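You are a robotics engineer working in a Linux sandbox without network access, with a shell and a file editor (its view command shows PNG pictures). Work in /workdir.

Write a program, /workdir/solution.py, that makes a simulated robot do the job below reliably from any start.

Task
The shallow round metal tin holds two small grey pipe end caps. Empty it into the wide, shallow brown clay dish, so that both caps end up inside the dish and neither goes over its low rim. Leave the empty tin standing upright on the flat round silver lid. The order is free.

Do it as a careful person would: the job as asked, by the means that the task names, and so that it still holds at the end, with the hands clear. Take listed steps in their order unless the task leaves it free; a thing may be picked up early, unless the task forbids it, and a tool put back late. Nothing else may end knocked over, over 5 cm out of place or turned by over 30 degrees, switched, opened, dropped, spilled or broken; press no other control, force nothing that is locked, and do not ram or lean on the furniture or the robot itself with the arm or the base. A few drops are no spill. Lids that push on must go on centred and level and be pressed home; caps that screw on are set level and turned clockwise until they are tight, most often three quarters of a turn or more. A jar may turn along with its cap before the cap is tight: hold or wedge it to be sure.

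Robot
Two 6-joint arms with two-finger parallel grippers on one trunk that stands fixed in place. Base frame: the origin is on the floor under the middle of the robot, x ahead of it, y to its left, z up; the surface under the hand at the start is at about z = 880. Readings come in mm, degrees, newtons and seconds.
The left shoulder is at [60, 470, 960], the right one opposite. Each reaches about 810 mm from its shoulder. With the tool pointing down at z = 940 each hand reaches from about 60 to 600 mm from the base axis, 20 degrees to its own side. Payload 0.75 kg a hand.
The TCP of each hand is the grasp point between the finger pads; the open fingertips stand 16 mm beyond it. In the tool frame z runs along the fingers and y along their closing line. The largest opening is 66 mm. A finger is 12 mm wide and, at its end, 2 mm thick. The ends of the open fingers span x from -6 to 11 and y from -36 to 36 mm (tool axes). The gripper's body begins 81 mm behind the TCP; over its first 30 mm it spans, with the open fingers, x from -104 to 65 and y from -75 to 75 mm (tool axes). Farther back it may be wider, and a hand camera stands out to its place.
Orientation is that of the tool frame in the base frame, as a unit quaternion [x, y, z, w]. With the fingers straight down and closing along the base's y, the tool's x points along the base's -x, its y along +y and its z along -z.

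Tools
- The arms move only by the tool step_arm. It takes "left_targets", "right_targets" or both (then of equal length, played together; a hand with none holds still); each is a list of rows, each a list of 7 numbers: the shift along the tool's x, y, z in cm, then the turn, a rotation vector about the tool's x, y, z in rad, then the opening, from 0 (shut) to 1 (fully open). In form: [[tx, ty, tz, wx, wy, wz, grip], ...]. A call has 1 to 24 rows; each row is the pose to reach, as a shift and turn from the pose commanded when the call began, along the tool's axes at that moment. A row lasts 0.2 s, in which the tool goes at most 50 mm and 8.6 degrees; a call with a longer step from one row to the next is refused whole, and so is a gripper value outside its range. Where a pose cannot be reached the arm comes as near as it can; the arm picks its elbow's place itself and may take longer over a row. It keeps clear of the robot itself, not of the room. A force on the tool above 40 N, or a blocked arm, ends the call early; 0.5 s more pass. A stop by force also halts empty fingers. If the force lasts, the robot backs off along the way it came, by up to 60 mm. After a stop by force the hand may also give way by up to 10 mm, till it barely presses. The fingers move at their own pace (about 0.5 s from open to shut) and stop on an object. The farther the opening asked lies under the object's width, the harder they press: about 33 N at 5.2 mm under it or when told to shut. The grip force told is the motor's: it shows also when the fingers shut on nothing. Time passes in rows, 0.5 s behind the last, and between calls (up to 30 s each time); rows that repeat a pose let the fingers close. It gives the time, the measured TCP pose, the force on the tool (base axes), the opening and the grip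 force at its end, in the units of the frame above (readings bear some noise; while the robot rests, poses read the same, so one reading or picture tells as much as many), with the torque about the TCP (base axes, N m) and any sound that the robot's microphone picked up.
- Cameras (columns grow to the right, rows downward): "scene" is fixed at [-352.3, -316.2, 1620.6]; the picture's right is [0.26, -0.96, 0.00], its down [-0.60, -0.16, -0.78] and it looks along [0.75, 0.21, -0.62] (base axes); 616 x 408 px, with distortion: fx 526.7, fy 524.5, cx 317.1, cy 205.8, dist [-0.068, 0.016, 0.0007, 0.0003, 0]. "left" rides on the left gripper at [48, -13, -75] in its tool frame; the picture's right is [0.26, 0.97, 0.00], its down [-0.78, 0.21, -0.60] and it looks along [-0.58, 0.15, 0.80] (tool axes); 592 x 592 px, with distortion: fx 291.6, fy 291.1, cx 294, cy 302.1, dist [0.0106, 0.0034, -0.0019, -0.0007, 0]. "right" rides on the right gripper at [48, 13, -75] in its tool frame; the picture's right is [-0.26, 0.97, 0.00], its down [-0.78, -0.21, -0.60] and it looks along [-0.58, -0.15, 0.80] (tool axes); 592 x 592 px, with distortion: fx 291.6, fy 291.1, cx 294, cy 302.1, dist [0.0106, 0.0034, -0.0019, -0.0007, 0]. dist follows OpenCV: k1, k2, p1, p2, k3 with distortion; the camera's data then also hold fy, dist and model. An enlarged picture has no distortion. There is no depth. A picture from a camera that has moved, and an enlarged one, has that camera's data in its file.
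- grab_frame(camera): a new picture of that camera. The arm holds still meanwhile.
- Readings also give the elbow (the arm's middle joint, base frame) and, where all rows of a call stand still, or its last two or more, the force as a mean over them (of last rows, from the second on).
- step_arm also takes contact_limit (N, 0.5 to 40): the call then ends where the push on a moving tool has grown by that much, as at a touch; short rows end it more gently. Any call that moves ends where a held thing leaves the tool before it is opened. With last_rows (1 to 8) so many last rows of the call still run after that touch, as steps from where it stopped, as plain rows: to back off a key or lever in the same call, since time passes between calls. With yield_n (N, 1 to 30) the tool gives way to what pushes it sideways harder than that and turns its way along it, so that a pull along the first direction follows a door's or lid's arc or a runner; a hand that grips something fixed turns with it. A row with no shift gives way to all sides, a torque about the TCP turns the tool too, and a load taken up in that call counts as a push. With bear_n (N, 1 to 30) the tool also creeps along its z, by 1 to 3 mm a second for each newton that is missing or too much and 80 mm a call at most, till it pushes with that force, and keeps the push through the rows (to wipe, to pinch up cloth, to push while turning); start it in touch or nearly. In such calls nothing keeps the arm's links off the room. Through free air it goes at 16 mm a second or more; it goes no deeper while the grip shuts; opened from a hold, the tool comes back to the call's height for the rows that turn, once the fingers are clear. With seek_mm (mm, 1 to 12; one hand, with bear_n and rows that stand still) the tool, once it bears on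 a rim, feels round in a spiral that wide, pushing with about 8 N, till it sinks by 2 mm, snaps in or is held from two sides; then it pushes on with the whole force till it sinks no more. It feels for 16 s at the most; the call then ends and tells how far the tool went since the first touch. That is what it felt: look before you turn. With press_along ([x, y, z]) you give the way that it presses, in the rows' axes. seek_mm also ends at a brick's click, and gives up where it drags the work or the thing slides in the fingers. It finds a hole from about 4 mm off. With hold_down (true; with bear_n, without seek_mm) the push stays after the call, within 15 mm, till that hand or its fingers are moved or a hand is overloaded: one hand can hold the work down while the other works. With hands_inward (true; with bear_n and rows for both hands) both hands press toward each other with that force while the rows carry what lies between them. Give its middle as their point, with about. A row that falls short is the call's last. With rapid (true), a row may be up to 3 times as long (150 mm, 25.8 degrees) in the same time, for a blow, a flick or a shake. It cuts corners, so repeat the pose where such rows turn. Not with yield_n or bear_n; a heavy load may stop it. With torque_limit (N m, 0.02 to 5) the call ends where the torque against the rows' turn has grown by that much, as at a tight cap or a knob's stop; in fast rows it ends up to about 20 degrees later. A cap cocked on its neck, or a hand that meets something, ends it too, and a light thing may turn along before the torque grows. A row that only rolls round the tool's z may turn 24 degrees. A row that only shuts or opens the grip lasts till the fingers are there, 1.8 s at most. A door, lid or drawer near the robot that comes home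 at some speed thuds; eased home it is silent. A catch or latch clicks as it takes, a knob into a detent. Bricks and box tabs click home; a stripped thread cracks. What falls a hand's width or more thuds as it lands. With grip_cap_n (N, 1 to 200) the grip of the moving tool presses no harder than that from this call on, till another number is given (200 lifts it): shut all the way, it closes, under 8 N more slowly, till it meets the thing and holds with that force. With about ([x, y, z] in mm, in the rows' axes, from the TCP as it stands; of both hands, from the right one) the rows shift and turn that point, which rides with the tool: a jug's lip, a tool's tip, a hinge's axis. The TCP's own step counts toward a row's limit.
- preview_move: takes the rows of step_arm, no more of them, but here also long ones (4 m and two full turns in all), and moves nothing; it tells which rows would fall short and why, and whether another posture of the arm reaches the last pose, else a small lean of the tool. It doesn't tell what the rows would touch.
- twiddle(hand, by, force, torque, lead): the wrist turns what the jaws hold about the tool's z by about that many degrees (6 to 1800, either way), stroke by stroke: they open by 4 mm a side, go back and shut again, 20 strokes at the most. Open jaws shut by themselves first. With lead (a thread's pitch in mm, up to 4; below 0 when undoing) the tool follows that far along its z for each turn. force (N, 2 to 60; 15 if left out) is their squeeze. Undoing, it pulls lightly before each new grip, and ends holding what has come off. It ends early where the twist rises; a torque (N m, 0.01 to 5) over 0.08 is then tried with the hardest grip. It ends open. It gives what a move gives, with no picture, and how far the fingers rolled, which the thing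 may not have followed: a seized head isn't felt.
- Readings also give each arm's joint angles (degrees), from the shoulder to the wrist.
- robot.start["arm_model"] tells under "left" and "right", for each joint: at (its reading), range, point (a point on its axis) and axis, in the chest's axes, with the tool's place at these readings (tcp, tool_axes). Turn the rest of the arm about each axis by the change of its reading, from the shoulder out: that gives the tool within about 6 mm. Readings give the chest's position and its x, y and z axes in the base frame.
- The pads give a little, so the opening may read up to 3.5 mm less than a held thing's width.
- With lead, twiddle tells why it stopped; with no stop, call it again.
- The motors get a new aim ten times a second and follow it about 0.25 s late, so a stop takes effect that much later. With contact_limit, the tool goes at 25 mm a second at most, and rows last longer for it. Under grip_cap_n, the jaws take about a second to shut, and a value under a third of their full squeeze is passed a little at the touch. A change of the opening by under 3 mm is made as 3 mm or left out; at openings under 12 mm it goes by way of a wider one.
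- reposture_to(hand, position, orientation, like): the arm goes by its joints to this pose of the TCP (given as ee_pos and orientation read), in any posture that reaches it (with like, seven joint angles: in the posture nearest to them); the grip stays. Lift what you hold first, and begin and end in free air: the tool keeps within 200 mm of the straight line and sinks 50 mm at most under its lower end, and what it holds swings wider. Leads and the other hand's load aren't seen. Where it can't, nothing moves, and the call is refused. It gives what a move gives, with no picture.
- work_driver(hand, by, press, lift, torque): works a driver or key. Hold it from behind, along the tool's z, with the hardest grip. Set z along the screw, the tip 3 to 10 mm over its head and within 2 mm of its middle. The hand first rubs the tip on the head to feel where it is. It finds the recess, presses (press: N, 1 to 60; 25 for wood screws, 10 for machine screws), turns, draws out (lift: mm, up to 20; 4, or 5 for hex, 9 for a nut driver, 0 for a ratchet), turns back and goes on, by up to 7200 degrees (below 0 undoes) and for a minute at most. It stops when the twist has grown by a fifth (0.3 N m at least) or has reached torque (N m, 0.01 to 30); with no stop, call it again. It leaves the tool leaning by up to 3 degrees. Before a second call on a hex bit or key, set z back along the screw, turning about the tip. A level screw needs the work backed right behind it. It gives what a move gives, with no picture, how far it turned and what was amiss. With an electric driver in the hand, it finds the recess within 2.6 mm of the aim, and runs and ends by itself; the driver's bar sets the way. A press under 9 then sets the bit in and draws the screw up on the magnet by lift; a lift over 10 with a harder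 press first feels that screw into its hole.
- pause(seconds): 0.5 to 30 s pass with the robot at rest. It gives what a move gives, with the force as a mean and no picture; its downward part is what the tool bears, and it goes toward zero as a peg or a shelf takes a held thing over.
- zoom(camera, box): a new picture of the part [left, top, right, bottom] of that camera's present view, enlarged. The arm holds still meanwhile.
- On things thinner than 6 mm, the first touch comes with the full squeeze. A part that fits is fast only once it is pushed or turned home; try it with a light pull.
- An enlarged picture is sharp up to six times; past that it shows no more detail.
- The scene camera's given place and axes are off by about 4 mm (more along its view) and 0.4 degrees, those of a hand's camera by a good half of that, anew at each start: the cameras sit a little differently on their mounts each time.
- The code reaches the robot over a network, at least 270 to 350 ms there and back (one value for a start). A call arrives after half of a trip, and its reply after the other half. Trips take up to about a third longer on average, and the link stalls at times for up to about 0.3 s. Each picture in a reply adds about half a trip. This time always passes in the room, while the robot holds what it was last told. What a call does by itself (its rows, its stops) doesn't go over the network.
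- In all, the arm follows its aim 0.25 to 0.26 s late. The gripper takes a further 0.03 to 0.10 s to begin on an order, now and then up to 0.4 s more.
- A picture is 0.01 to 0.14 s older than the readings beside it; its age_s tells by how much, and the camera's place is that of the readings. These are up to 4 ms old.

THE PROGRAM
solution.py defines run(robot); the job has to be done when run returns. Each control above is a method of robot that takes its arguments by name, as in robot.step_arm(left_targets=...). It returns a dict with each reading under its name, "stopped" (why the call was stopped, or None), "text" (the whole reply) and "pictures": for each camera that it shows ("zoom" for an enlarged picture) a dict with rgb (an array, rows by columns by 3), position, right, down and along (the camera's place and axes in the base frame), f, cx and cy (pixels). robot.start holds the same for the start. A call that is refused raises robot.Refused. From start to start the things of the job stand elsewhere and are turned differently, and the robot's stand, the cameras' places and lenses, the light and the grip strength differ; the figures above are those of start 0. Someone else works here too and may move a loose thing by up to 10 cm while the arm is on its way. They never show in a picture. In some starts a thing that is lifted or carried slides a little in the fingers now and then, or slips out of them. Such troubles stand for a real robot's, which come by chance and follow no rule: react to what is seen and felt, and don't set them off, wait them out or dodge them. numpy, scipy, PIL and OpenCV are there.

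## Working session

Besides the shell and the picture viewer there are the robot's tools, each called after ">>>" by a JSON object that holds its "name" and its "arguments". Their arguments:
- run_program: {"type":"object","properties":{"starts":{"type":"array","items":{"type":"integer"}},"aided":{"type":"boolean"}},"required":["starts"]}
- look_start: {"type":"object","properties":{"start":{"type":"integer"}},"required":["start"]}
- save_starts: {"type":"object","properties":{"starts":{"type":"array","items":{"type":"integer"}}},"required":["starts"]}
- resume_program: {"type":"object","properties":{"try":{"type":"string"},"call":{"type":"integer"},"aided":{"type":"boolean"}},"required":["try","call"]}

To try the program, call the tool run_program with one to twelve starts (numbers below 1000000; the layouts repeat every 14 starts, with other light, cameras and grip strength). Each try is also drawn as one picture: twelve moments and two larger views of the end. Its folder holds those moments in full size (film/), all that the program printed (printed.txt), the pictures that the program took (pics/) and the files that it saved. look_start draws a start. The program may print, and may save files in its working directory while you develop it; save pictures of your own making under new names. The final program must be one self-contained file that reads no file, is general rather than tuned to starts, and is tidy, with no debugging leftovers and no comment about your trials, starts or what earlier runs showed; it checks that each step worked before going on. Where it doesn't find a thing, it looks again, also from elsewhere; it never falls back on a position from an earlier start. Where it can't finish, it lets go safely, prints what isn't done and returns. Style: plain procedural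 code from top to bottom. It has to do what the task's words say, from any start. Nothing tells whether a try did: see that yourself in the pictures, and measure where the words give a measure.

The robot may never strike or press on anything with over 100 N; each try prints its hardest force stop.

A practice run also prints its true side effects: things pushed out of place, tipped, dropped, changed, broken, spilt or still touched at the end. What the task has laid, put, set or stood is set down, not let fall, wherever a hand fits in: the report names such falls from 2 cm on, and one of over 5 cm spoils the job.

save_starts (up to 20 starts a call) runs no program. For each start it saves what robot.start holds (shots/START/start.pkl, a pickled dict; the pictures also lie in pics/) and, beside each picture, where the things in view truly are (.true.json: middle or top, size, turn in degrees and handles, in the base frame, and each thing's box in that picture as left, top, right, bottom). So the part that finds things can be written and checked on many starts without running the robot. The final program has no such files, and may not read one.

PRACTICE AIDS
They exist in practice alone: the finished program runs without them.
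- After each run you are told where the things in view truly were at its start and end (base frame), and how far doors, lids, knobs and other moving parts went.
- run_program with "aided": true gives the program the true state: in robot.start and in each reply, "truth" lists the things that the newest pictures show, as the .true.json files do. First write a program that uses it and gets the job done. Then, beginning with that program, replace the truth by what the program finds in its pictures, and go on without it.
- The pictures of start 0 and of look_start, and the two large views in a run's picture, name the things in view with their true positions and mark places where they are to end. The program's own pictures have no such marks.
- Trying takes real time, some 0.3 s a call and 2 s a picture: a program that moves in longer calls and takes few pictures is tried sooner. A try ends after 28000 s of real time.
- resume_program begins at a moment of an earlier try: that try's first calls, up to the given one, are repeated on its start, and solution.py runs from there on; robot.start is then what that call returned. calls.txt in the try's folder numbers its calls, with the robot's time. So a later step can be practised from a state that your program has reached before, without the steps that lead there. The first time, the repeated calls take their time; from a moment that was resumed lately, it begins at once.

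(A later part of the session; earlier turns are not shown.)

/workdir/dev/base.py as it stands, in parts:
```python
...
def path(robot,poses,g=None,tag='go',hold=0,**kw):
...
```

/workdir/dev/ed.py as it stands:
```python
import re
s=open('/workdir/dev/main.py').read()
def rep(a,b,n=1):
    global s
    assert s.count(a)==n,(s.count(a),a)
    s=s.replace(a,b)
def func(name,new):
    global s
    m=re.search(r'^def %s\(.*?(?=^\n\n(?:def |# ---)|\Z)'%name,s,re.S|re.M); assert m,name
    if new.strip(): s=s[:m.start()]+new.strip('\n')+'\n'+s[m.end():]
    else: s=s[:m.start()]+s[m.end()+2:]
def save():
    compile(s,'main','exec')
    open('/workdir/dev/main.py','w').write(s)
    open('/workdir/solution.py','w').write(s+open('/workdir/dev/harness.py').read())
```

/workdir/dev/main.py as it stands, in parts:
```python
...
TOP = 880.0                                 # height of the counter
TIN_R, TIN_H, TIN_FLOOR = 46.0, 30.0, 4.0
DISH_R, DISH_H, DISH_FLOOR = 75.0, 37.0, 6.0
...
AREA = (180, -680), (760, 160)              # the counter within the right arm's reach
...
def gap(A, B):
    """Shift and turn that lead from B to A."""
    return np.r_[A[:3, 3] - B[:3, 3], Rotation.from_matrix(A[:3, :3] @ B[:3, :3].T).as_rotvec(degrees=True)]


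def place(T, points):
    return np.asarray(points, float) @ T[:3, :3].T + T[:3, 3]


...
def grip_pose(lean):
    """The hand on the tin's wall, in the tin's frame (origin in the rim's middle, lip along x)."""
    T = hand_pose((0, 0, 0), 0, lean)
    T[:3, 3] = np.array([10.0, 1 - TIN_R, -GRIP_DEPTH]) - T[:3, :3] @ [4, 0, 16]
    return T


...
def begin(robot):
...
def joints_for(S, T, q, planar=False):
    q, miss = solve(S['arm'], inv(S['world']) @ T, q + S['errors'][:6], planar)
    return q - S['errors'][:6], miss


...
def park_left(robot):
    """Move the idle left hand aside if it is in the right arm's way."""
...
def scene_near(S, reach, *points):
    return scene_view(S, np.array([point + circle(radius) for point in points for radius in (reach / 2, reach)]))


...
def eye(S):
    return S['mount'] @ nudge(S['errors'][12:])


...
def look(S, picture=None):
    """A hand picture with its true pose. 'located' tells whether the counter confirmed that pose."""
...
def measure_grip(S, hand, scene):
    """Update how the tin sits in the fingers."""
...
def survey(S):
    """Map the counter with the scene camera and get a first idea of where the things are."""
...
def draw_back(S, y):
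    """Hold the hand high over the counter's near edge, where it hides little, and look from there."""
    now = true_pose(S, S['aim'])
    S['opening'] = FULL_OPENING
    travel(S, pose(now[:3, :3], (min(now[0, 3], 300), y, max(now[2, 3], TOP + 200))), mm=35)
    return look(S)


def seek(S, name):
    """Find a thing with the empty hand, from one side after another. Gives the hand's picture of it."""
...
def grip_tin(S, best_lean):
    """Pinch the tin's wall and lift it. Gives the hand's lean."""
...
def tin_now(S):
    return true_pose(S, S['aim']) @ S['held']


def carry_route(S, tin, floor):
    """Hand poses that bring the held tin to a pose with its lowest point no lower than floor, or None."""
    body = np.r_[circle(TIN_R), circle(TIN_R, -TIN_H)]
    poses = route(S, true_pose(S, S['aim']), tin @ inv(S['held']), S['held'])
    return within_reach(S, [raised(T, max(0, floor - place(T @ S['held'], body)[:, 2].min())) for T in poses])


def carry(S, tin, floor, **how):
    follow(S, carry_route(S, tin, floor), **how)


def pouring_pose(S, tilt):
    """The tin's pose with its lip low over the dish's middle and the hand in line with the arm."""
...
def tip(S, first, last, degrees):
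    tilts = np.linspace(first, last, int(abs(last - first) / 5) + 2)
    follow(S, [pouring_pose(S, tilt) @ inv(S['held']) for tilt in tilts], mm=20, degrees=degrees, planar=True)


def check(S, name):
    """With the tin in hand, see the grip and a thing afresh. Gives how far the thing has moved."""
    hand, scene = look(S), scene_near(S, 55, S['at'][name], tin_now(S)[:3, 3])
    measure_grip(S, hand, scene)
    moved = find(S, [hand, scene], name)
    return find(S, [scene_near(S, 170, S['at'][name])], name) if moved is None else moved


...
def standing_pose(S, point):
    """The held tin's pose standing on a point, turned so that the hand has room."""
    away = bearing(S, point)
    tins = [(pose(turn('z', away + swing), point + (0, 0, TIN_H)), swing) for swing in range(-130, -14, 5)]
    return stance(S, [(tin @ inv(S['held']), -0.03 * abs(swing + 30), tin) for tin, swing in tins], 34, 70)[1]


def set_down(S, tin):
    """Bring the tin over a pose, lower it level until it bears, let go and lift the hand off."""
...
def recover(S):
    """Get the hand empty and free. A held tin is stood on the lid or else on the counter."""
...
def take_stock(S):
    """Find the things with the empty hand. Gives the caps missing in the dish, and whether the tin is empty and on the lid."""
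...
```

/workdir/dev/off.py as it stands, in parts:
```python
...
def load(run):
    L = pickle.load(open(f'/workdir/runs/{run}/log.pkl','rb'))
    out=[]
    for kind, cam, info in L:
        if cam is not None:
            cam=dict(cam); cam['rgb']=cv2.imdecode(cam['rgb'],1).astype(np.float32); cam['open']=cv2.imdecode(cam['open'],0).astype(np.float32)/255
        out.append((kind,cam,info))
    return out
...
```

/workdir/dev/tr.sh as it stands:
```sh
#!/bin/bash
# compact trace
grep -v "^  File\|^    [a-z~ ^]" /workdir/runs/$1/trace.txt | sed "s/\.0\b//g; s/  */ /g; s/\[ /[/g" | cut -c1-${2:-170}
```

```bash
cd /workdir; cat dev/ts.sh; cut -c1-200 runs/016_start58/trace.txt | tail -n +8 | head -90
```

```text
#!/bin/bash
# shorter trace: ts.sh RUN from to
/workdir/dev/tr.sh $1 400 | sed "s/('cap', //g; s/('tin', /T/g; s/[(),']//g; s/ err \[\([^ ]* [^ ]* [^ ]*\) [^]]*\]/ e[\1]/; s/\([0-9][0-9][0-9]\)\.[0-9]\?/\1/g; s/\. / /g; s/\.\]/]/g" | sed -n "$2,$3p" | cut -c1-${4:-135}
  look #2 True []
== take_stock call 12 t 21.1
== seek call 12 t 21.1
   stance -20 lean 37
  move c14 t30 [ 515.8 -165.7 1029. ] err [-0.7  0.9 -5.7 -0.1  0.9 -0.2] op 66.0 Fz 3.8 q [  43.   24.   69.  -32.   73. -108.]
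  look #4 True []
   find tin 1 [ 562.7 -162.6  910. ] 1.71 next 0.33 moved 1 []
   find lid 1 [546.8 -57.9 884. ] 1.35 next 0.11 moved 1 []
   find dish 1 [ 563.3 -303.8  917. ] 1.54 next 0.11 moved 1 []
   take_stock (2, False, False)
== grip_tin call 15 t 30.2
   stance -34 lean 40
  move c16 t34 [ 535.1 -196.6  977.2] err [ 0.7  1.2  1.6  0.  -0.1  0.2] op 49.9 Fz -3.7 q [ 41.  31.  70. -38.  74. -92.]
  look #6 True []
   find tin 1 [ 562.9 -162.2  910. ] 1.66 next 0.30 moved 1 []
  move c18 t38 [ 534.2 -198.2  928.7] err [-0.5 -0.9 -1.  -0.2 -0.   0.3] op 17.9 Fz 6.0 q [ 41.  33.  75. -40.  68. -86.]
  look #7 True []
   find tin 1 [ 561.4 -161.7  910. ] 1.65 next 0.30 moved 2 []
  move c20 t42 [ 534.  -196.5  906.1] err [ 0.8  0.4  0.4 -0.1  0.1 -0.2] op 17.9 Fz 5.8 q [ 41.  35.  77. -41.  66. -84.]
  move c21 t43 [ 533.8 -196.7  905.5] err [ 0.6  0.2 -0.1 -0.1  0.1 -0.2] op 17.9 Fz 5.6 q [ 41.  35.  77. -41.  66. -84.]
  move c23 t47 [ 533.7 -196.9  942.8] err [ 0.5  0.  -2.9  0.1  0.2 -0.4] op 4.9 Fz -9.2 q [ 41.  32.  74. -39.  70. -88.]
== pour call 23 t 46.7
  look #8 False []
   rim [0.44, 0.73] mid [ 557.8 -161.1  935. ] tilt 1.5 []
   held [-2.4 -1.5  2.9 -0.6  1.2  0. ]
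   find dish 2 [ 562.4 -302.   917. ] 1.31 next 0.26 moved 2 []
  move c26 t52 [ 533.4 -196.6  951.2] err [0.1 0.3 0.5 0.  0.3 0. ] op 4.9 Fz -9.6 q [ 41.  32.  74. -39.  71. -89.]
  move c27 t57 [ 586.7 -244.2  978.9] err [-0.7  0.4  0.8  0.2  0.2 -0.1] op 3.4 Fz 4.1 q [21. 36. 54.  3. 78.  2.]
  look #10 True []
   rim [0.44, 0.8] mid [ 608.2 -282.3  952.8] tilt 21.9 []
   held [  4.6  -0.1 -10.8  -1.4 -32.8  -0.4]
   find dish 2 [ 564.6 -303.1  917. ] 0.39 next 0.14 moved 2 []
  move c30 t64 [ 552.7 -257.   963.6] err [-0.8  1.7 -0.1  0.2  0.3  0.8] op 3.4 Fz 6.0 q [ 21.  16. 122.   3. -34.   1.]
  move c31 t68 [ 526.4 -268.9 1020. ] err [-1.9  0.8 -1.3 -0.2 -0.  -0. ] op 2.9 Fz 7.2 q [ 21.  24. 127.   3. -82.   2.]
  move c33 t73 [ 572.8 -252.5  972.7] err [-0.4 -2.4 -1.7  0.6  0.4  0.5] op 2.6 Fz -1.8 q [ 21.  14. 103.   3.  12.   1.]
  move c34 t75 [ 572.3 -251.6  991.6] err [-1.  -1.4  2.4  0.3 -0.1 -0.3] op 2.1 Fz -10.4 q [ 21.  13. 102.   3.  14.   1.]
  look #12 True []
   rim [0.41, 0.7] mid [ 605.7 -284.9  979.2] tilt 54.2 []
   held [  2.8   0.2 -12.9  -1.4 -38.   -0.5]
== stand_on_lid call 36 t 74.8
  SETBACK in stand_on_lid there is no way to reach it
== recover call 36 t 74.8
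  SETBACK in recover a place is out of reach
== recover call 36 t 74.8
  SETBACK in recover a place is out of reach
== recover call 36 t 74.8
  SETBACK in recover a place is out of reach
== recover call 36 t 74.8
  SETBACK in recover a place is out of reach
== recover call 36 t 74.8
  SETBACK in recover a place is out of reach
== recover call 36 t 74.8
  SETBACK in recover a place is out of reach
== recover call 36 t 74.8
  SETBACK in recover a place is out of reach
cpu 36 errors [ 0.7  0.5 -1.2 -2.9 -0.8 -1.7 -5.3  9.1 -0.3 -0.1  0.2  0.   2.3  1.4  2.6  0.1  0.  -0.1] lag 
```

View /workdir/runs/016_start58/film.png

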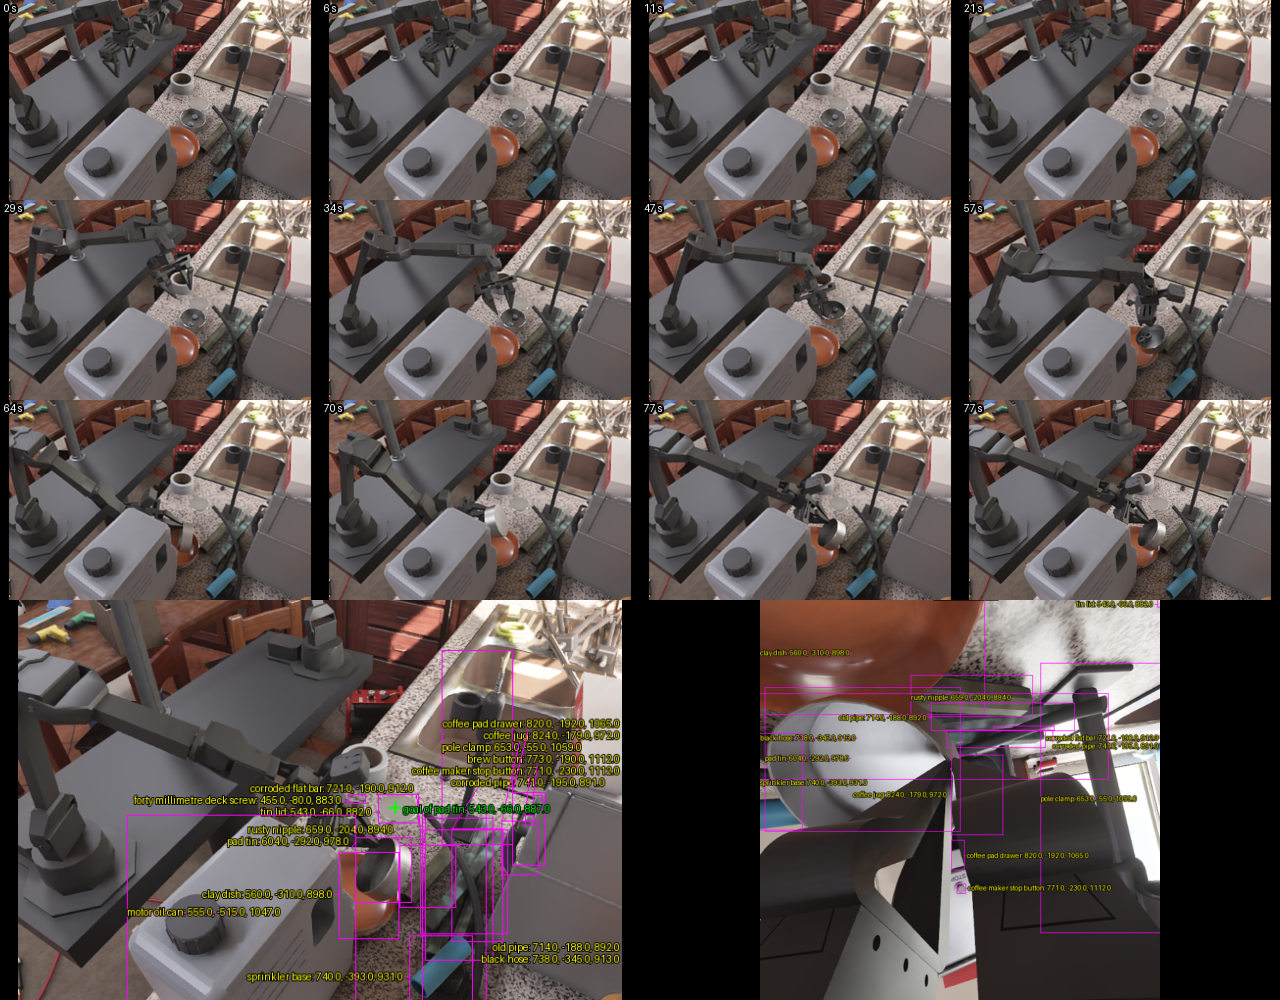

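```bash
cd /workdir && cat dev/gs.py; python dev/gs.py 012 013 015 016
```

```text
# grip summary: openings while holding, in-hand estimates, true tilt at first look
import sys,re,glob
for d in sorted(sum([glob.glob('/workdir/runs/%s*'%a) for a in sys.argv[1:]],[])):
    t=open(d+'/trace.txt').read()
    ops=[float(x) for x in re.findall(r' op ([\d.]+)',t) if float(x)<12]
    o=[]
    for x in ops:
        if not o or abs(x-o[-1])>0.25: o.append(x)
    held=[[round(float(v)) for v in m.split()[2:5]] for m in re.findall(r'held (?:True )?\[([^\]]*)\]',t)]
    print(d.split('/')[-1].replace('start',''),o,str(held).replace(' ',''),'!!' if '!!' in t else '')
012_19 [4.7] [[0,3,-1],[5,0,3],[6,-1,2],[3,2,-1],[3,1,-1]] 
012_44 [3.9, 3.5] [[0,0,-4],[-1,1,-5],[-1,1,-5],[-2,1,-7],[-2,-1,-8]] 
012_45 [4.6, 4.1] [[4,1,1],[4,1,1],[6,-1,4],[4,3,-4],[3,2,-4]] !!
012_46 [3.7, 3.1, 2.8, 3.1] [[4,5,-4],[3,6,2],[3,5,-6],[1,2,-14],[2,1,-11]] !!
013_47 [4.6] [[-2,1,3],[1,0,2],[1,0,2],[0,1,0],[0,1,-2]] 
013_48 [2.1, 4.5, 3.8, 3.1, 2.4] [[-19,-19,5],[4,2,-4],[0,3,-13],[-3,3,-22],[-3,1,-26]] !!
013_49 [4.6] [[-1,1,6],[0,1,6],[1,1,4],[3,3,0],[1,4,0]] !!
013_50 [6.5, 6.2] [[3,1,2],[2,2,0],[2,3,-1],[2,1,4],[3,2,-1]] !!
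013_51 [4.7, 4.3] [[-1,0,-8],[-1,2,-8],[2,6,-10],[1,4,-8],[1,4,-14]] 
013_52 [4.6, 4.3] [[1,1,1],[1,1,0],[2,2,-1],[2,2,1],[1,2,-1]] 
013_53 [4.0, 3.6] [[4,5,1],[4,6,-1],[3,5,-1],[4,4,-3],[2,6,-5]] 
013_54 [4.5, 3.8, 3.5, 2.9] [[1,1,0],[2,2,0],[0,2,-9],[-1,2,-12],[-1,2,-14]] !!
013_55 [3.8, 6.0, 5.6, 4.4, 3.2] [[2,4,-2],[2,6,0],[2,6,-1],[3,4,2],[2,4,-3],[1,-1,0],[-1,1,0],[-1,2,-11],[2,0,-12],[0,1,-13],[1,2,-2],[1,2,1]] !!
013_56 [5.7, 6.0, 2.6, 2.2] [[-1,1,-2],[-1,0,9],[-4,1,14],[-8,2,6],[-10,4,11],[-3,-1,-30]] 
015_38 [3.6] [[3,-1,3],[2,2,0],[3,3,-1],[2,0,6],[1,3,-2]] 
015_46 [4.3, 4.0] [[3,2,0],[0,4,3],[2,3,2],[3,3,-2],[3,2,-2]] 
015_48 [4.2, 3.8, 3.1, 2.8] [[2,3,-2],[0,5,-2],[1,4,-8],[0,2,-11],[1,1,-11]] 
015_55 [3.6] [[2,4,-2],[1,5,-2],[2,6,-3],[4,4,2],[3,4,-3]] 
016_57 [4.6, 3.8, 3.4] [[3,1,3],[1,1,3],[-2,3,2],[0,2,-6],[-1,1,-9]] 
016_58 [4.9, 3.4, 2.9, 2.6, 2.1] [[3,-1,1],[-11,-1,-33],[-13,-1,-38]] 
016_59 [4.1, 2.6, 2.2, 1.9] [[3,2,2],[-6,-1,-15],[-6,-1,-28],[7,7,2],[-4,0,-9]] !!
016_60 [4.8, 4.1, 3.5] [[4,0,2],[2,2,0],[2,1,-4],[0,1,-7],[1,0,-7]] 
016_61 [3.8, 3.2, 2.9] [[2,4,-1],[1,2,-2],[0,3,-3],[0,4,-6],[1,2,-8]] 
016_62 [3.6] [[3,1,7],[4,3,1],[8,0,3],[4,4,0],[3,4,-2]] 
016_63 [5.4, 3.4, 3.1, 2.7] [[2,3,2],[8,5,-5],[8,3,-5],[6,4,-10],[4,3,-12]] !!
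016_64 [4.5, 4.2, 3.9] [[3,2,-2],[4,3,-2],[4,3,-2],[2,2,-7],[2,3,-7]] 
```

```bash
cd /workdir && dev/ts.sh 016_start63 10 75 150; echo; grep -n "out of reach" runs/016_start59/texts.txt | cut -c1-600; grep -n -B12 -A14 "call 52" runs/016_start59/trace.txt | cut -c1-170 | head -50
```

```text
== seek call 10 t 19
 stance -14 lean 37
 move c12 t28 [411 -181 1032] e[-1.4 2.1 -2.6] op 66 Fz 3.2 q [53 9 91 -38 70 -100]
 look #4 True []
 find tin 1 [460 -175 910 ] 1.66 next 0.30 moved 1 []
 find lid 1 [468 67.1 884 ] 0.14 next 0.11 NONE []
 find dish 1 [460 -317 917 ] 1.43 next 0.21 moved 3 []
 take_stock 2 False False
== grip_tin call 13 t 28.3
 stance -38 lean 40
 move c14 t33 [429 -209 975] e[0.2 -1 0] op 50 Fz -2.4 q [52 20 88 -43 78 -75]
 look #6 True []
 find tin 1 [460 -175 910 ] 1.55 next 0.29 moved 1 []
 move c16 t37 [428 -210 928] e[-1.2 -2.1 -1.4] op 18 Fz 6.3 q [52 24 92 -45 73 -69]
 move c17 t38 [430 -210 928 ] e[0.8 -1.7 -1.7] op 18 Fz 0.1 q [52 24 92 -45 73 -69]
 move c18 t39 [430 -209 928] e[0.6 -0.9 -0.8] op 18 Fz -8.2 q [52 24 92 -45 73 -69]
 look #7 True []
 find tin 1 [459 -175 910 ] 1.62 next 0.28 moved 1 []
 move c20 t43 [429 -207 906] e[0.4 0.2 1] op 18 Fz 6 q [52 25 94 -46 70 -66]
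 move c21 t44 [429 -208 906] e[0.3 0.1 0.6] op 18 Fz 5.4 q [52 25 94 -46 70 -66]
 !! call 23 step_arm stopped in row 5 right hand: the held thing left the tool; the commanded pose is now the measured one {stopped in row 5 right han
 SETBACK in grip_tin the arm stopped in row 5 right hand: the held thing left the tool; the commanded pose is now the measured one
== recover call 23 t 48.3
 move c25 t52 [428 -206 994] e[-0.1 0.8 4.7] op 34 Fz -8.6 q [52 19 87 -43 79 -76]
== take_stock call 25 t 52.1
== seek call 25 t 52.1
 stance -13 lean 37
 move c26 t54 [411 -181 1036] e[-0.7 -0 1.5] op 66 Fz 3.5 q [54 9 91 -39 70 -99]
 look #9 True []
 rim [0.86 0.57] mid [459 -177 893] tilt 0.5 []
 find_fallen_tin True
 find lid 1 [446 -44.1 884 ] 0.53 next 0.13 moved 2 []
== seek call 28 t 54.4
 stance -29 lean 37
 move c29 t62 [414 -311 1037] e[0.8 0.7 2.6] op 66 Fz 3.6 q [42 -3 106 -40 69 -95]
 look #12 True []
 find dish 1 [460 -316 917 ] 1.60 next 0.25 moved 2 []
 caps_in_dish 0
 find lid 1 [447 -46.5 884 ] 1.32 next 0.11 moved 3 []
 take_stock 2 False False
== grip_tin call 31 t 61.9
 stance -39 lean 40
 move c32 t68 [430 -210 977] e[2 -0 3.8] op 50 Fz -3 q [52 20 89 -43 78 -74]
 look #15 True []
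 find tin 1 [459 -177 908] 1.54 next 0.27 moved 1 []
 move c34 t72 [430 -209 931 ] e[1.4 0.7 3.1] op 19.6 Fz 6.4 q [52 23 93 -45 72 -69]
 move c35 t73 [429 -210 928 ] e[0.2 -0 0] op 19.6 Fz 5 q [52 23 93 -45 72 -69]
 look #16 True []
 find tin 1 [459 -177 908] 1.62 next 0.25 moved 0 []
 move c37 t77 [428 -209 904] e[-0.3 1.1 0.8] op 19.6 Fz 5.8 q [52 25 95 -46 69 -66]
 move c38 t78 [428 -209 904] e[-0.4 0.8 0.4] op 19.6 Fz 5.3 q [52 25 95 -46 69 -66]
 move c40 t82 [427 -209 938] e[-1 0.3 -5.3] op 5.4 Fz -10.1 q [52 22 92 -44 74 -71]
== pour call 40 t 81.7
 look #17 True []
 rim [0.39 -0] mid [456 -175 927] tilt 3.8 []
 rim [0.39] mid [456 -175 927] tilt 3.2 []
 held [-1 0.1 1.6 3.3 1.8 -0.1]
 find dish 2 [460 -315 917 ] 1.39 next 0.23 moved 1 []
 move c43 t88 [428 -208 952] e[-0.4 1.6 -0.9] op 5.4 Fz -9.5 q [52 21 91 -44 75 -72]
 move c44 t92 [488 -250 972] e[-0.6 0.8 -3.5] op 3.4 Fz 3.8 q [27 33 58 1 98 2]
 look #19 True []
 rim [0.33 0.51] mid [507 -289 965] tilt 27.8 []
 held [-1.7 -2.7 7.5 4.8 -4.7 0.2]
 find dish 2 [456 -315 917 ] 1.28 next 0.28 moved 3 []
 move c47 t100 [461 -268 964] e[-1.1 -2.8 2.8] op 3.2 Fz -0.8 q [28 0 125 1 8 1]
 move c48 t104 [432 -280 960] e[-2.2 -3 -0] op 3.4 Fz 7.9 q [29 8 146 1 -57 -1]

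608:right hand out of reach, approached as far as the arm can: row 1 (row 1: the arm can't take that pose from this posture; short by 0.0 mm and 4.0 degrees)
56-  move c41 t97 [ 483.9 -103.4  972.3] err [ 0.   1.4  4.6  0.5 -0.6 -0. ] op 2.0 Fz 5.8 q [  45.   19.   92.  -29.   33. -147.]
57-  move c42 t99 [ 484.3 -102.   934.9] err [ 0.4  2.8  5.2  0.7 -0.5  0.5] op 2.4 Fz 7.7 q [  45.   22.   96.  -35.   27. -140.]
58-  look #18 True []
59-   rim [0.43, 0.27] mid [474.4 -59.7 915.7] tilt 13.2 []
60-   held [ 6.7 -0.7 -3.5 -0.1 -9.4 -0. ]
61-  move c45 t104 [ 482.2 -104.6  925.3] err [-0.5 -0.8  2.5 -0.2 -0.6  0.2] op 1.9 Fz 4.3 q [  42.   25.   86.  -10.   39. -160.]
62-  move c46 t106 [ 483.  -104.5  925.2] err [ 0.3 -0.6  2.5  0.  -0.   0.2] op 1.9 Fz 4.8 q [  42.   25.   86.  -10.   39. -160.]
63-  move c47 t107 [ 483.4 -104.2  925.2] err [ 0.7 -0.3  2.5  0.2 -0.1  0.2] op 1.9 Fz 9.6 q [  42.   25.   86.  -10.   39. -160.]
64-  move c48 t108 [ 484.3 -104.7  925.1] err [ 1.6 -0.9  2.3  0.  -0.4 -0.4] op 1.9 Fz 12.4 q [  42.   25.   86.  -10.   39. -160.]
65-  move c49 t110 [ 484.3 -103.5  925. ] err [ 1.7  0.3  2.2  0.2 -0.6 -0.1] op 1.9 Fz 9.5 q [  42.   25.   86.  -10.   39. -160.]
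66-  move c50 t111 [ 484.5 -103.4  924.9] err [ 1.9  0.4  5.2  0.3 -0.5 -0. ] op 1.9 Fz 13.5 q [  42.   25.   87.  -10.   38. -160.]
67-  move c51 t112 [ 484.6 -103.3  924.9] err [ 2.   0.5  8.1  0.3 -0.6 -0. ] op 1.9 Fz 19.5 q [  42.   26.   87.  -10.   38. -160.]
68:  !! call 52 right hand out of reach, approached as far as the arm can: row 1 (row 1: the arm can't take that pose from this posture; short by 0.0 mm and 4.0 degrees)
69-  SETBACK in set_down the arm fell short
70-  SETBACK in stand_on_lid the arm fell short
71-== recover call 53 t 114.8
72-  move c55 t119 [ 482.2 -104.3  978.7] err [ -2.5  -0.3 -11.3  -0.8   1.4  -0.3] op 33.8 Fz -9.2 q [  42.   22.   79.   -8.   50. -163.]
73-== take_stock call 55 t 118.9
74-== seek call 55 t 118.9
75-   stance -6 lean 37
76-  move c56 t122 [ 425.5  -72.1 1013.6] err [ -0.7   1.  -21.2  -1.6   1.5   0.2] op 66.0 Fz -4.7 q [  58.   24.   69.  -34.   72. -110.]
77-  look #21 True []
78-   rim [0.85, 0.86] mid [474.6 -56.3 897.9] tilt 0.9 []
79-   find_fallen_tin True
80-   find lid 1 [462.6 -62.8 884. ] 0.19 next 0.09 NONE []
81-== seek call 58 t 121.6
82-   stance -21 lean 37
```

```bash
cd /workdir && cat dev/off.py; cat > dev/p1.py <<'E'
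import sys,pickle; sys.path.insert(0,'/workdir/dev')
import numpy as np, main as m
from numpy.linalg import inv
np.set_printoptions(precision=0,suppress=True,linewidth=200)
class R: pass
r=R(); r.start=pickle.load(open('/workdir/shots/1/start.pkl','rb'))
S=m.begin(r)
for D in ((560,-310),(410,-360)):
  S['at']['dish']=np.r_[D,917.]
  for lean in (40,35,30,25,20,10,0):
    S['held']=inv(m.grip_pose(lean)); out=[]; q=np.array([21,20,100,0,0,0.])
    for tilt in (85,100,105,110,115,120,126):
        t=m.pouring_pose(S,tilt); q,miss=m.joints_for(S,t@inv(S['held']),q,True)
        out.append('%3d(%d,%d)'%(m.place(t,[46,0,0])[2]-886,q[4],miss))
    print(D,lean,' '.join(out))
E
python dev/p1.py
```

```text
import pickle, sys, os, glob, json
import numpy as np, cv2
exec(open('/workdir/dev/main.py').read(), globals())
np.set_printoptions(precision=2, suppress=True, linewidth=200)
def load(run):
    L = pickle.load(open(f'/workdir/runs/{run}/log.pkl','rb'))
    out=[]
    for kind, cam, info in L:
        if cam is not None:
            cam=dict(cam); cam['rgb']=cv2.imdecode(cam['rgb'],1).astype(np.float32); cam['open']=cv2.imdecode(cam['open'],0).astype(np.float32)/255
        out.append((kind,cam,info))
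    return out
def u8(a):
    a=np.asarray(a)
    if a.dtype==bool: a=a*255
    a=np.clip(a,0,255).astype(np.uint8)
    return np.dstack([a]*3) if a.ndim==2 else a
def top(a):  # x ahead -> up, y left -> left
    return np.ascontiguousarray(np.transpose(u8(a),(1,0,2))[::-1,::-1])
def sheet(ims, cols, out, scale=1):
    ims=[u8(i) for i in ims]
    if scale!=1: ims=[cv2.resize(i,None,fx=scale,fy=scale,interpolation=cv2.INTER_AREA if scale<1 else cv2.INTER_LINEAR) for i in ims]
    h=max(i.shape[0] for i in ims); w=max(i.shape[1] for i in ims)
    W=np.zeros((h*((len(ims)+cols-1)//cols),w*cols,3),np.uint8)
    for k,i in enumerate(ims): W[(k//cols)*h:(k//cols)*h+i.shape[0],(k%cols)*w:(k%cols)*w+i.shape[1]]=i
    cv2.imwrite(out,W[...,::-1])
def tru(info,name):
    return [np.array(t['centre']) for t in info['truth'] or [] if t['name']==name]
(560, -310) 40  28(19,0)  28(-6,0)  28(-15,0)  28(-24,0)  28(-33,0)  28(-42,0)  28(-54,0)
(560, -310) 35  28(10,0)  28(-15,0)  28(-24,0)  28(-33,0)  28(-42,0)  28(-51,0)  37(-61,0)
(560, -310) 30  28(2,0)  28(-24,0)  28(-33,0)  28(-42,0)  28(-51,0)  34(-59,0)  46(-67,0)
(560, -310) 25  28(-6,0)  28(-32,0)  28(-41,0)  28(-50,0)  32(-59,0)  43(-66,0)  55(-74,0)
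(560, -310) 20  28(-15,0)  28(-41,0)  28(-50,0)  32(-58,0)  43(-65,0)  52(-72,0)  85(-76,0)
(560, -310) 10  28(-32,0)  34(-57,0)  43(-64,0)  77(-67,0)  86(-73,0)  94(-80,0) 111(-86,0)
(560, -310) 0  56(-44,0)  80(-65,0)  88(-72,0)  97(-79,0) 107(-84,0) 127(-88,0) 147(-93,0)
(410, -360) 40  28(12,0)  28(-12,0)  28(-21,0)  28(-31,0)  28(-42,0)  28(-54,0)  28(-69,0)
(410, -360) 35  28(4,0)  28(-21,0)  28(-31,0)  28(-42,0)  28(-54,0)  28(-66,0)  37(-78,0)
(410, -360) 30  28(-4,0)  28(-31,0)  28(-42,0)  28(-54,0)  28(-66,0)  34(-76,0)  46(-87,0)
(410, -360) 25  28(-13,0)  28(-42,0)  28(-53,0)  28(-65,0)  32(-76,0)  43(-84,0)  55(-95,0)
(410, -360) 20  28(-22,0)  28(-53,0)  28(-65,0)  32(-76,0)  43(-84,0)  52(-93,0)  85(-95,0)
(410, -360) 10  28(-43,0)  34(-75,0)  43(-83,0)  77(-83,0)  86(-91,0)  94(-99,0) 111(-105,5)
(410, -360) 0  58(-55,0)  80(-81,0)  88(-90,0)  97(-97,0) 107(-104,0) 127(-105,12) 148(-105,30)
```

```bash
cd /workdir && python - <<'E'
exec(open('/workdir/dev/ed.py').read())
rep("np.array([10.0, 1 - TIN_R, -GRIP_DEPTH])","np.array([GRIP_DEPTH * lean / 50, 1 - TIN_R, -GRIP_DEPTH])")
save()
E
cat > dev/x1.py <<'E'

def _run(robot):
    global GRIP_DEPTH, GRIP_FORCE, LEANS
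    S = begin(robot); park_left(robot); survey(S)
    draw_back(S, S['at'].get('tin', np.mean(AREA, 0))[1] - 30)
    take_stock(S); home = np.r_[S['at']['tin'][:2], TOP]
    sets = [(40, 14, 20), (30, 14, 20), (30, 17, 20), (30, 14, 30), (24, 16, 20), (24, 16, 30)]
    rng = np.random.default_rng(int(abs(robot.start['right_ee_pos'][0]) * 10))
    order = [sets[i] for i in np.r_[rng.permutation(6), rng.permutation(6)]]
    lines = []
    for lean, GRIP_DEPTH, GRIP_FORCE in order:
        LEANS = (lean,); ops, rys = [], []
        def note(m=False):
            ops.append(S['reply']['right_opening'])
            if m: rys.append(gap(inv(S['grip']) @ S['held'], np.eye(4))[[2, 4]].round().astype(int).tolist())
        try:
            recover(S); seek(S, 'tin'); S['blocked'] = []
            grip_tin(S, lean); note()
            floor = TOP + DISH_H + 10
            check(S, 'dish'); note(True)
            carry(S, tin_now(S), floor, mm=10)
            ready = next((tilt for tilt in (35, 45, 55, 65) if carry_route(S, pouring_pose(S, tilt), floor)), 72)
            carry(S, pouring_pose(S, ready), floor); note()
            tip(S, ready, 80, 6); S['reply'] = robot.pause(seconds=4); note()
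            tip(S, 80, ready + 5, 7); carry(S, tin_now(S), floor, mm=10)
            measure_grip(S, look(S), scene_near(S, 55, tin_now(S)[:3, 3])); note(True)
            set_down(S, standing_pose(S, home)); end = ''
        except Setback as e:
            end = str(e)[-50:]
        lines.append('%d %d %d | %s | %s %s' % (lean, GRIP_DEPTH, GRIP_FORCE, ops, rys, end))
        open('exp.txt', 'w').write('\n'.join(lines) + '\n')
E
cat dev/main.py dev/harness.py dev/x1.py > solution.py
```

```text
(no output)
```

>>> {"name": "run_program", "arguments": {"starts": [59,63,48,38], "aided": true}}

```text
start 59: the program ran to its end; ended at 928 s after 423 calls; force stops 0; side effects: none; picture: runs/017_start59/film.png
truly, at the start (base frame, mm): pipe end cap middle [480.0, -142.0, 893.0], turned -98.0 degrees; clay dish middle [510.0, -310.0, 898.0], turned -90.0 degrees; pipe end cap middle [474.0, -182.0, 893.0], turned -98.0 degrees; pad tin middle [477.0, -162.0, 895.0], turned -98.0 degrees; tin lid middle [475.0, -66.0, 882.0], turned -90.0 degrees; duct tape middle [386.0, -7.0, 905.0], turned -90.0 degrees; forty millimetre deck screw middle [368.0, -361.0, 883.0], turned -60.0 degrees; forty millimetre deck screw middle [416.0, -343.0, 883.0], turned -20.0 degrees; forty millimetre deck screw middle [362.0, -85.0, 883.0], turned -72.0 degrees; forty millimetre deck screw middle [405.0, -80.0, 883.0], turned -5.0 degrees; motor oil can middle [505.0, -515.0, 1047.0], turned -94.0 degrees; drip emitter middle [546.0, 69.0, 890.0], turned -90.0 degrees; pole clamp middle [603.0, -55.0, 1059.0], turned -90.0 degrees; rusty nipple middle [609.0, -204.0, 894.0], turned -102.0 degrees; coffee maker stop button middle [721.0, -230.0, 1112.0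], slid to -0.0 (shut 0.0, open 4.0); corroded flat bar middle [671.0, -190.0, 912.0], turned -102.0 degrees
truly, at the end (base frame, mm): pipe end cap middle [507.0, -175.0, 895.0], turned -129.0 degrees; clay dish middle [510.0, -310.0, 898.0], turned -90.0 degrees; pipe end cap middle [494.0, -161.0, 895.0], turned -47.0 degrees; pad tin middle [478.0, -161.0, 895.0], turned -137.0 degrees; tin lid middle [475.0, -66.0, 882.0], turned -90.0 degrees; rusty nipple middle [609.0, -204.0, 894.0], turned -102.0 degrees; forty millimetre deck screw middle [362.0, -85.0, 883.0], turned -72.0 degrees; forty millimetre deck screw middle [416.0, -343.0, 883.0], turned -20.0 degrees; duct tape middle [386.0, -7.0, 905.0], turned -90.0 degrees; pole clamp middle [603.0, -55.0, 1059.0], turned -90.0 degrees; corroded flat bar middle [671.0, -190.0, 912.0], turned -102.0 degrees; old pipe middle [664.0, -188.0, 892.0], turned -89.0 degrees; corroded pipe middle [691.0, -195.0, 891.0], turned -89.0 degrees; black hose middle [688.0, -345.0, 913.0]; coffee maker stop button middle [721.0, -230.0, 1112.0], slid to -0.0 (shut 0.0, open 4.0); brew button middle [723.0, -190.0, 1112.0], slid to -0.0 (shut 0.0, open 4.0)
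truly, parts that move: coffee maker stop button slides from 0 (shut) to 4 (open) mm: -0 at the start, -0 to -0 on the way, -0 at the end; brew button slides from 0 (shut) to 4 (open) mm: -0 at the start, -0 to -0 on the way, -0 at the end

start 63: the program ran to its end; ended at 932 s after 428 calls; force stops 0; side effects: none; picture: runs/017_start63/film.png
truly, at the start (base frame, mm): pipe end cap middle [460.0, -150.0, 893.0], turned -90.0 degrees; clay dish middle [460.0, -310.0, 898.0], turned -90.0 degrees; pipe end cap middle [460.0, -190.0, 893.0], turned -90.0 degrees; pad tin middle [460.0, -170.0, 895.0], turned -90.0 degrees; tin lid middle [448.0, -40.0, 882.0], turned -91.0 degrees; motor oil can middle [455.0, -515.0, 1047.0], turned -94.0 degrees; forty millimetre deck screw middle [318.0, -361.0, 883.0], turned -60.0 degrees; forty millimetre deck screw middle [366.0, -343.0, 883.0], turned -20.0 degrees; tap spout middle [632.0, 569.0, 976.0], turned to -40.0 degrees (shut -60.0, open 60.0); tap lever middle [726.0, 472.0, 998.0], turned to -0.0 degrees (shut 0.0, open 30.0); sprinkler base middle [640.0, -393.0, 931.0], turned -90.0 degrees; coffee maker stop button middle [671.0, -230.0, 1112.0], slid to -0.0 (shut 0.0, open 4.0); black hose middle [638.0, -345.0, 913.0]; rusty nipple middle [559.0, -204.0, 894.0], turned -102.0 degrees; brew button middle [673.0, -190.0, 1112.0], slid to -0.0 (shut 0.0, open 4.0); forty millimetre deck screw middle [312.0, -85.0, 883.0], turned -72.0 degrees
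truly, at the end (base frame, mm): pipe end cap middle [466.0, -201.0, 893.0], turned -179.0 degrees; clay dish middle [460.0, -310.0, 898.0], turned -90.0 degrees; pipe end cap middle [484.0, -190.0, 893.0], turned 155.0 degrees; pad tin middle [458.0, -171.0, 895.0], turned -167.0 degrees; tin lid middle [448.0, -40.0, 882.0], turned -91.0 degrees; rusty nipple middle [559.0, -204.0, 894.0], turned -102.0 degrees; forty millimetre deck screw middle [355.0, -80.0, 883.0], turned -5.0 degrees; forty millimetre deck screw middle [366.0, -343.0, 883.0], turned -20.0 degrees; forty millimetre deck screw middle [312.0, -85.0, 883.0], turned -72.0 degrees; corroded flat bar middle [621.0, -190.0, 912.0], turned -102.0 degrees; old pipe middle [614.0, -188.0, 892.0], turned -89.0 degrees; forty millimetre deck screw middle [318.0, -361.0, 883.0], turned -60.0 degrees; pole clamp middle [553.0, -55.0, 1059.0], turned -90.0 degrees; duct tape middle [336.0, -7.0, 905.0], turned -90.0 degrees; corroded pipe middle [641.0, -195.0, 891.0], turned -89.0 degrees; black hose middle [638.0, -345.0, 913.0]
truly, parts that move: tap spout turns from -60 (shut) to 60 (open) degrees: -40 at the start, -40 to -40 on the way, -40 at the end; tap lever turns from 0 (shut) to 30 (open) degrees: -0 at the start, -0 to -0 on the way, -0 at the end; coffee maker stop button slides from 0 (shut) to 4 (open) mm: -0 at the start, -0 to -0 on the way, -0 at the end; brew button slides from 0 (shut) to 4 (open) mm: -0 at the start, -0 to -0 on the way, -0 at the end

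start 48: the program ran to its end; ended at 965 s after 421 calls; force stops 0; side effects: none; picture: runs/017_start48/film.png
truly, at the start (base frame, mm): pipe end cap middle [339.0, -200.0, 893.0], turned -92.0 degrees; clay dish middle [410.0, -360.0, 898.0], turned -90.0 degrees; pipe end cap middle [337.0, -240.0, 893.0], turned -92.0 degrees; pad tin middle [338.0, -220.0, 895.0], turned -92.0 degrees; tin lid middle [375.0, -116.0, 882.0], turned -90.0 degrees; tap spout middle [582.0, 519.0, 976.0], turned to -40.0 degrees (shut -60.0, open 60.0); forty millimetre deck screw middle [268.0, -411.0, 883.0], turned -60.0 degrees; forty millimetre deck screw middle [316.0, -393.0, 883.0], turned -20.0 degrees; forty millimetre deck screw middle [262.0, -135.0, 883.0], turned -72.0 degrees; motor oil can middle [405.0, -565.0, 1047.0], turned -94.0 degrees; tap lever middle [676.0, 422.0, 998.0], turned to -0.0 degrees (shut 0.0, open 30.0); forty millimetre deck screw middle [305.0, -130.0, 883.0], turned -5.0 degrees; rusty nipple middle [509.0, -254.0, 894.0], turned -102.0 degrees; duct tape middle [286.0, -57.0, 905.0], turned -90.0 degrees; pole clamp middle [503.0, -105.0, 1059.0], turned -90.0 degrees; coffee maker stop button middle [621.0, -280.0, 1112.0], slid to -0.0 (shut 0.0, open 4.0)
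truly, at the end (base frame, mm): pipe end cap middle [372.0, -215.0, 895.0], turned -82.0 degrees; clay dish middle [410.0, -360.0, 898.0], turned -90.0 degrees; pipe end cap middle [360.0, -195.0, 893.0], turned -50.0 degrees; pad tin middle [339.0, -220.0, 895.0], turned 130.0 degrees; tin lid middle [375.0, -116.0, 882.0], turned -90.0 degrees; forty millimetre deck screw middle [316.0, -393.0, 883.0], turned -20.0 degrees; forty millimetre deck screw middle [305.0, -130.0, 883.0], turned -5.0 degrees; forty millimetre deck screw middle [262.0, -135.0, 883.0], turned -72.0 degrees; rusty nipple middle [509.0, -254.0, 894.0], turned -102.0 degrees; forty millimetre deck screw middle [268.0, -411.0, 883.0], turned -60.0 degrees; tap spout middle [582.0, 519.0, 976.0], turned to -40.0 degrees (shut -60.0, open 60.0); duct tape middle [286.0, -57.0, 905.0], turned -90.0 degrees; corroded flat bar middle [571.0, -240.0, 912.0], turned -102.0 degrees; old pipe middle [564.0, -238.0, 892.0], turned -89.0 degrees; pole clamp middle [503.0, -105.0, 1059.0], turned -90.0 degrees; corroded pipe middle [591.0, -245.0, 891.0], turned -89.0 degrees
truly, parts that move: tap spout turns from -60 (shut) to 60 (open) degrees: -40 at the start, -40 to -40 on the way, -40 at the end; tap lever turns from 0 (shut) to 30 (open) degrees: -0 at the start, -0 to -0 on the way, -0 at the end; coffee maker stop button slides from 0 (shut) to 4 (open) mm: -0 at the start, -0 to -0 on the way, -0 at the end

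start 38: the program ran to its end; ended at 959 s after 460 calls; force stops 0; side effects: none; picture: runs/017_start38/film.png
truly, at the start (base frame, mm): pipe end cap middle [460.0, -150.0, 893.0], turned -90.0 degrees; clay dish middle [460.0, -310.0, 898.0], turned -90.0 degrees; pipe end cap middle [460.0, -190.0, 893.0], turned -90.0 degrees; pad tin middle [460.0, -170.0, 895.0], turned -90.0 degrees; tin lid middle [452.0, -45.0, 882.0], turned -179.0 degrees; forty millimetre deck screw middle [318.0, -361.0, 883.0], turned -60.0 degrees; forty millimetre deck screw middle [366.0, -343.0, 883.0], turned -20.0 degrees; tap spout middle [632.0, 569.0, 976.0], turned to -40.0 degrees (shut -60.0, open 60.0); motor oil can middle [455.0, -515.0, 1047.0], turned -94.0 degrees; forty millimetre deck screw middle [312.0, -85.0, 883.0], turned -72.0 degrees; forty millimetre deck screw middle [355.0, -80.0, 883.0], turned -5.0 degrees; rusty nipple middle [559.0, -204.0, 894.0], turned -102.0 degrees; tap lever middle [726.0, 472.0, 998.0], turned to -0.0 degrees (shut 0.0, open 30.0); duct tape middle [336.0, -7.0, 905.0], turned -90.0 degrees; pole clamp middle [553.0, -55.0, 1059.0], turned -90.0 degrees; coffee maker stop button middle [671.0, -230.0, 1112.0], slid to -0.0 (shut 0.0, open 4.0)
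truly, at the end (base frame, mm): pipe end cap middle [471.0, -198.0, 893.0], turned -103.0 degrees; clay dish middle [460.0, -310.0, 898.0], turned -90.0 degrees; pipe end cap middle [449.0, -198.0, 893.0], turned -127.0 degrees; pad tin middle [462.0, -169.0, 895.0], turned -139.0 degrees; tin lid middle [452.0, -45.0, 882.0], turned -179.0 degrees; forty millimetre deck screw middle [355.0, -80.0, 883.0], turned -5.0 degrees; forty millimetre deck screw middle [312.0, -85.0, 883.0], turned -72.0 degrees; rusty nipple middle [559.0, -204.0, 894.0], turned -102.0 degrees; duct tape middle [336.0, -7.0, 905.0], turned -90.0 degrees; pole clamp middle [553.0, -55.0, 1059.0], turned -90.0 degrees; forty millimetre deck screw middle [366.0, -343.0, 883.0], turned -20.0 degrees; corroded flat bar middle [621.0, -190.0, 912.0], turned -102.0 degrees; old pipe middle [614.0, -188.0, 892.0], turned -89.0 degrees; forty millimetre deck screw middle [318.0, -361.0, 883.0], turned -60.0 degrees; corroded pipe middle [641.0, -195.0, 891.0], turned -89.0 degrees; drip emitter middle [496.0, 69.0, 890.0], turned -90.0 degrees
truly, parts that move: tap spout turns from -60 (shut) to 60 (open) degrees: -40 at the start, -40 to -40 on the way, -40 at the end; tap lever turns from 0 (shut) to 30 (open) degrees: -0 at the start, -0 to -0 on the way, -0 at the end; coffee maker stop button slides from 0 (shut) to 4 (open) mm: -0 at the start, -0 to -0 on the way, -0 at the end; brew button slides from 0 (shut) to 4 (open) mm: -0 at the start, -0 to -0 on the way, -0 at the end
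```

```bash
cd /workdir; for d in runs/017_*; do sed "s/^/${d##*start} /" $d/exp.txt; done | sort -k2,4 -s | tr -d ',' 
```

```text
38 24 16 20 | [2.6 2.6 2.6 2.2 2.2] | [[4 1] [2 -5]] 
38 24 16 20 | [3.0 3.0 2.6 2.6 2.6] | [[6 -6] [2 -8]] 
48 24 16 20 | [3.8 3.8 3.8 3.8 3.8] | [[2 -3] [0 -8]] 
48 24 16 20 | [2.8 2.8 2.1 2.1 2.1] | [[7 1] [1 -10]] 
59 24 16 20 | [3.2 3.2 3.2 3.2 3.2] | [[3 0] [2 -2]] 
59 24 16 20 | [3.6 3.6 3.6 3.6 3.6] | [[2 0] [-2 -4]] 
63 24 16 20 | [3.2 3.2 2.9 2.9 2.9] | [[1 1] [-3 -9]] 
63 24 16 20 | [4.2 4.2 3.7 3.7 3.7] | [[1 -1] [3 -4]] 
38 24 16 30 | [2.8 2.8 2.8 2.8 2.8] | [[4 0] [3 -1]] 
38 24 16 30 | [3.7 3.7 3.7 3.7 3.7] | [[1 -1] [0 -1]] 
48 24 16 30 | [3.8 3.8 3.8 3.8 3.8] | [[1 -1] [1 -1]] 
48 24 16 30 | [3.8 3.8 3.8 3.5 3.5] | [[3 -1] [5 -4]] 
59 24 16 30 | [2.4 2.4 2.2 2.2 2.2] | [[4 2] [0 -2]] 
59 24 16 30 | [2.9 2.9 2.6 2.4 2.4] | [[3 2] [0 -6]] 
63 24 16 30 | [3.2 3.2 3.1 3.1 3.1] | [[1 -8] [-1 -5]] 
63 24 16 30 | [4.1 4.1 4.1 4.1 4.1] | [[0 0] [4 0]] 
38 30 14 20 | [4.6 4.6 4.6 4.6 4.6] | [[3 0] [2 -2]] 
38 30 14 20 | [4.0 4.0 3.8 3.8 3.8] | [[7 -3] [7 -4]] 
48 30 14 20 | [2.8 2.8 2.4 2.4 2.4] | [[3 0] [1 -6]] 
48 30 14 20 | [4.5 4.5 4.2 4.2 4.2] | [[2 -2] [2 -1]] 
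59 30 14 20 | [3.6 3.6 3.2 3.1 3.1] | [[0 -9] [-3 -15]] 
59 30 14 20 | [3.2 3.2 2.7 2.4 2.4] | [[6 0] [2 -9]] 
63 30 14 20 | [3.6 3.6 2.9 2.7 2.4] | [[1 -1] [-2 -7]] 
63 30 14 20 | [2.7 2.7 2.4 2.4 2.4] | [[4 -3] [3 -8]] 
38 30 14 30 | [4.3 4.3 4.0 4.0 4.0] | [[3 0] [1 -5]] 
38 30 14 30 | [4.4 4.4 4.4 4.4 4.3] | [[3 -2] [0 -3]] 
48 30 14 30 | [2.8 2.8 2.4 2.4 2.4] | [[6 -1] [4 -6]] 
48 30 14 30 | [4.2 4.2 4.2 4.2 4.2] | [[3 -2] [1 0]] 
59 30 14 30 | [4.1 4.1 3.2 3.2 3.2] | [[5 0] [4 -7]] 
59 30 14 30 | [4.1 4.1 3.7 3.7 3.7] | [[2 1] [2 -5]] 
63 30 14 30 | [4.1 4.1 3.6 3.6 3.6] | [[-1 0] [-1 -3]] 
63 30 14 30 | [4.4 4.4 3.9 3.9 3.9] | [[1 1] [1 -2]] 
38 30 17 20 | [3.4 3.4 3.4 3.4 3.4] | [[4 0] [5 -2]] 
38 30 17 20 | [4.0 4.0 4.0 4.0 4.0] | [[4 -1] [1 -3]] 
48 30 17 20 | [4.5 4.5 4.5 4.5 4.2] | [[8 -2] [7 -2]] 
48 30 17 20 | [3.1 3.1 2.1 2.4 2.4] | [[4 -1] [1 -10]] 
59 30 17 20 | [5.3 5.3 4.8 4.8 4.8] | [[1 -1] [-1 -6]] 
59 30 17 20 | [4.8 4.8 4.2 4.2 4.1] | [[2 1] [-2 -9]] 
63 30 17 20 | [4.6 4.6 4.1 4.1 4.1] | [[-1 -2] [0 -4]] 
63 30 17 20 | [5.3 5.3 5.1 5.1 5.1] | [[1 0] [2 0]] 
38 40 14 20 | [5.6 5.6 5.6 4.6 4.6] | [[3 1] [-1 -8]] 
38 40 14 20 | [5.8 5.8 5.8 5.8 5.8] | [[3 0] [2 -2]] 
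48 40 14 20 | [5.9 5.9 5.9 5.9 5.9] | [[3 -1] [2 0]] 
48 40 14 20 | [3.8 3.8 3.8 3.8 3.5] | [[5 -5] [5 -5]] 
59 40 14 20 | [6.0 6.0 5.8 5.8 5.6] | [[3 3] [1 -5]] 
59 40 14 20 | [5.8 5.8 5.8 5.3 5.3] | [[4 3] [-1 -8]] 
63 40 14 20 | [5.4 5.4 2.7 2.7 2.7] | [[2 8] [2 -9]] 
63 40 14 20 | [5.3 5.3 3.2 3.2 3.2] | [[3 1] [7 -3]] 
```

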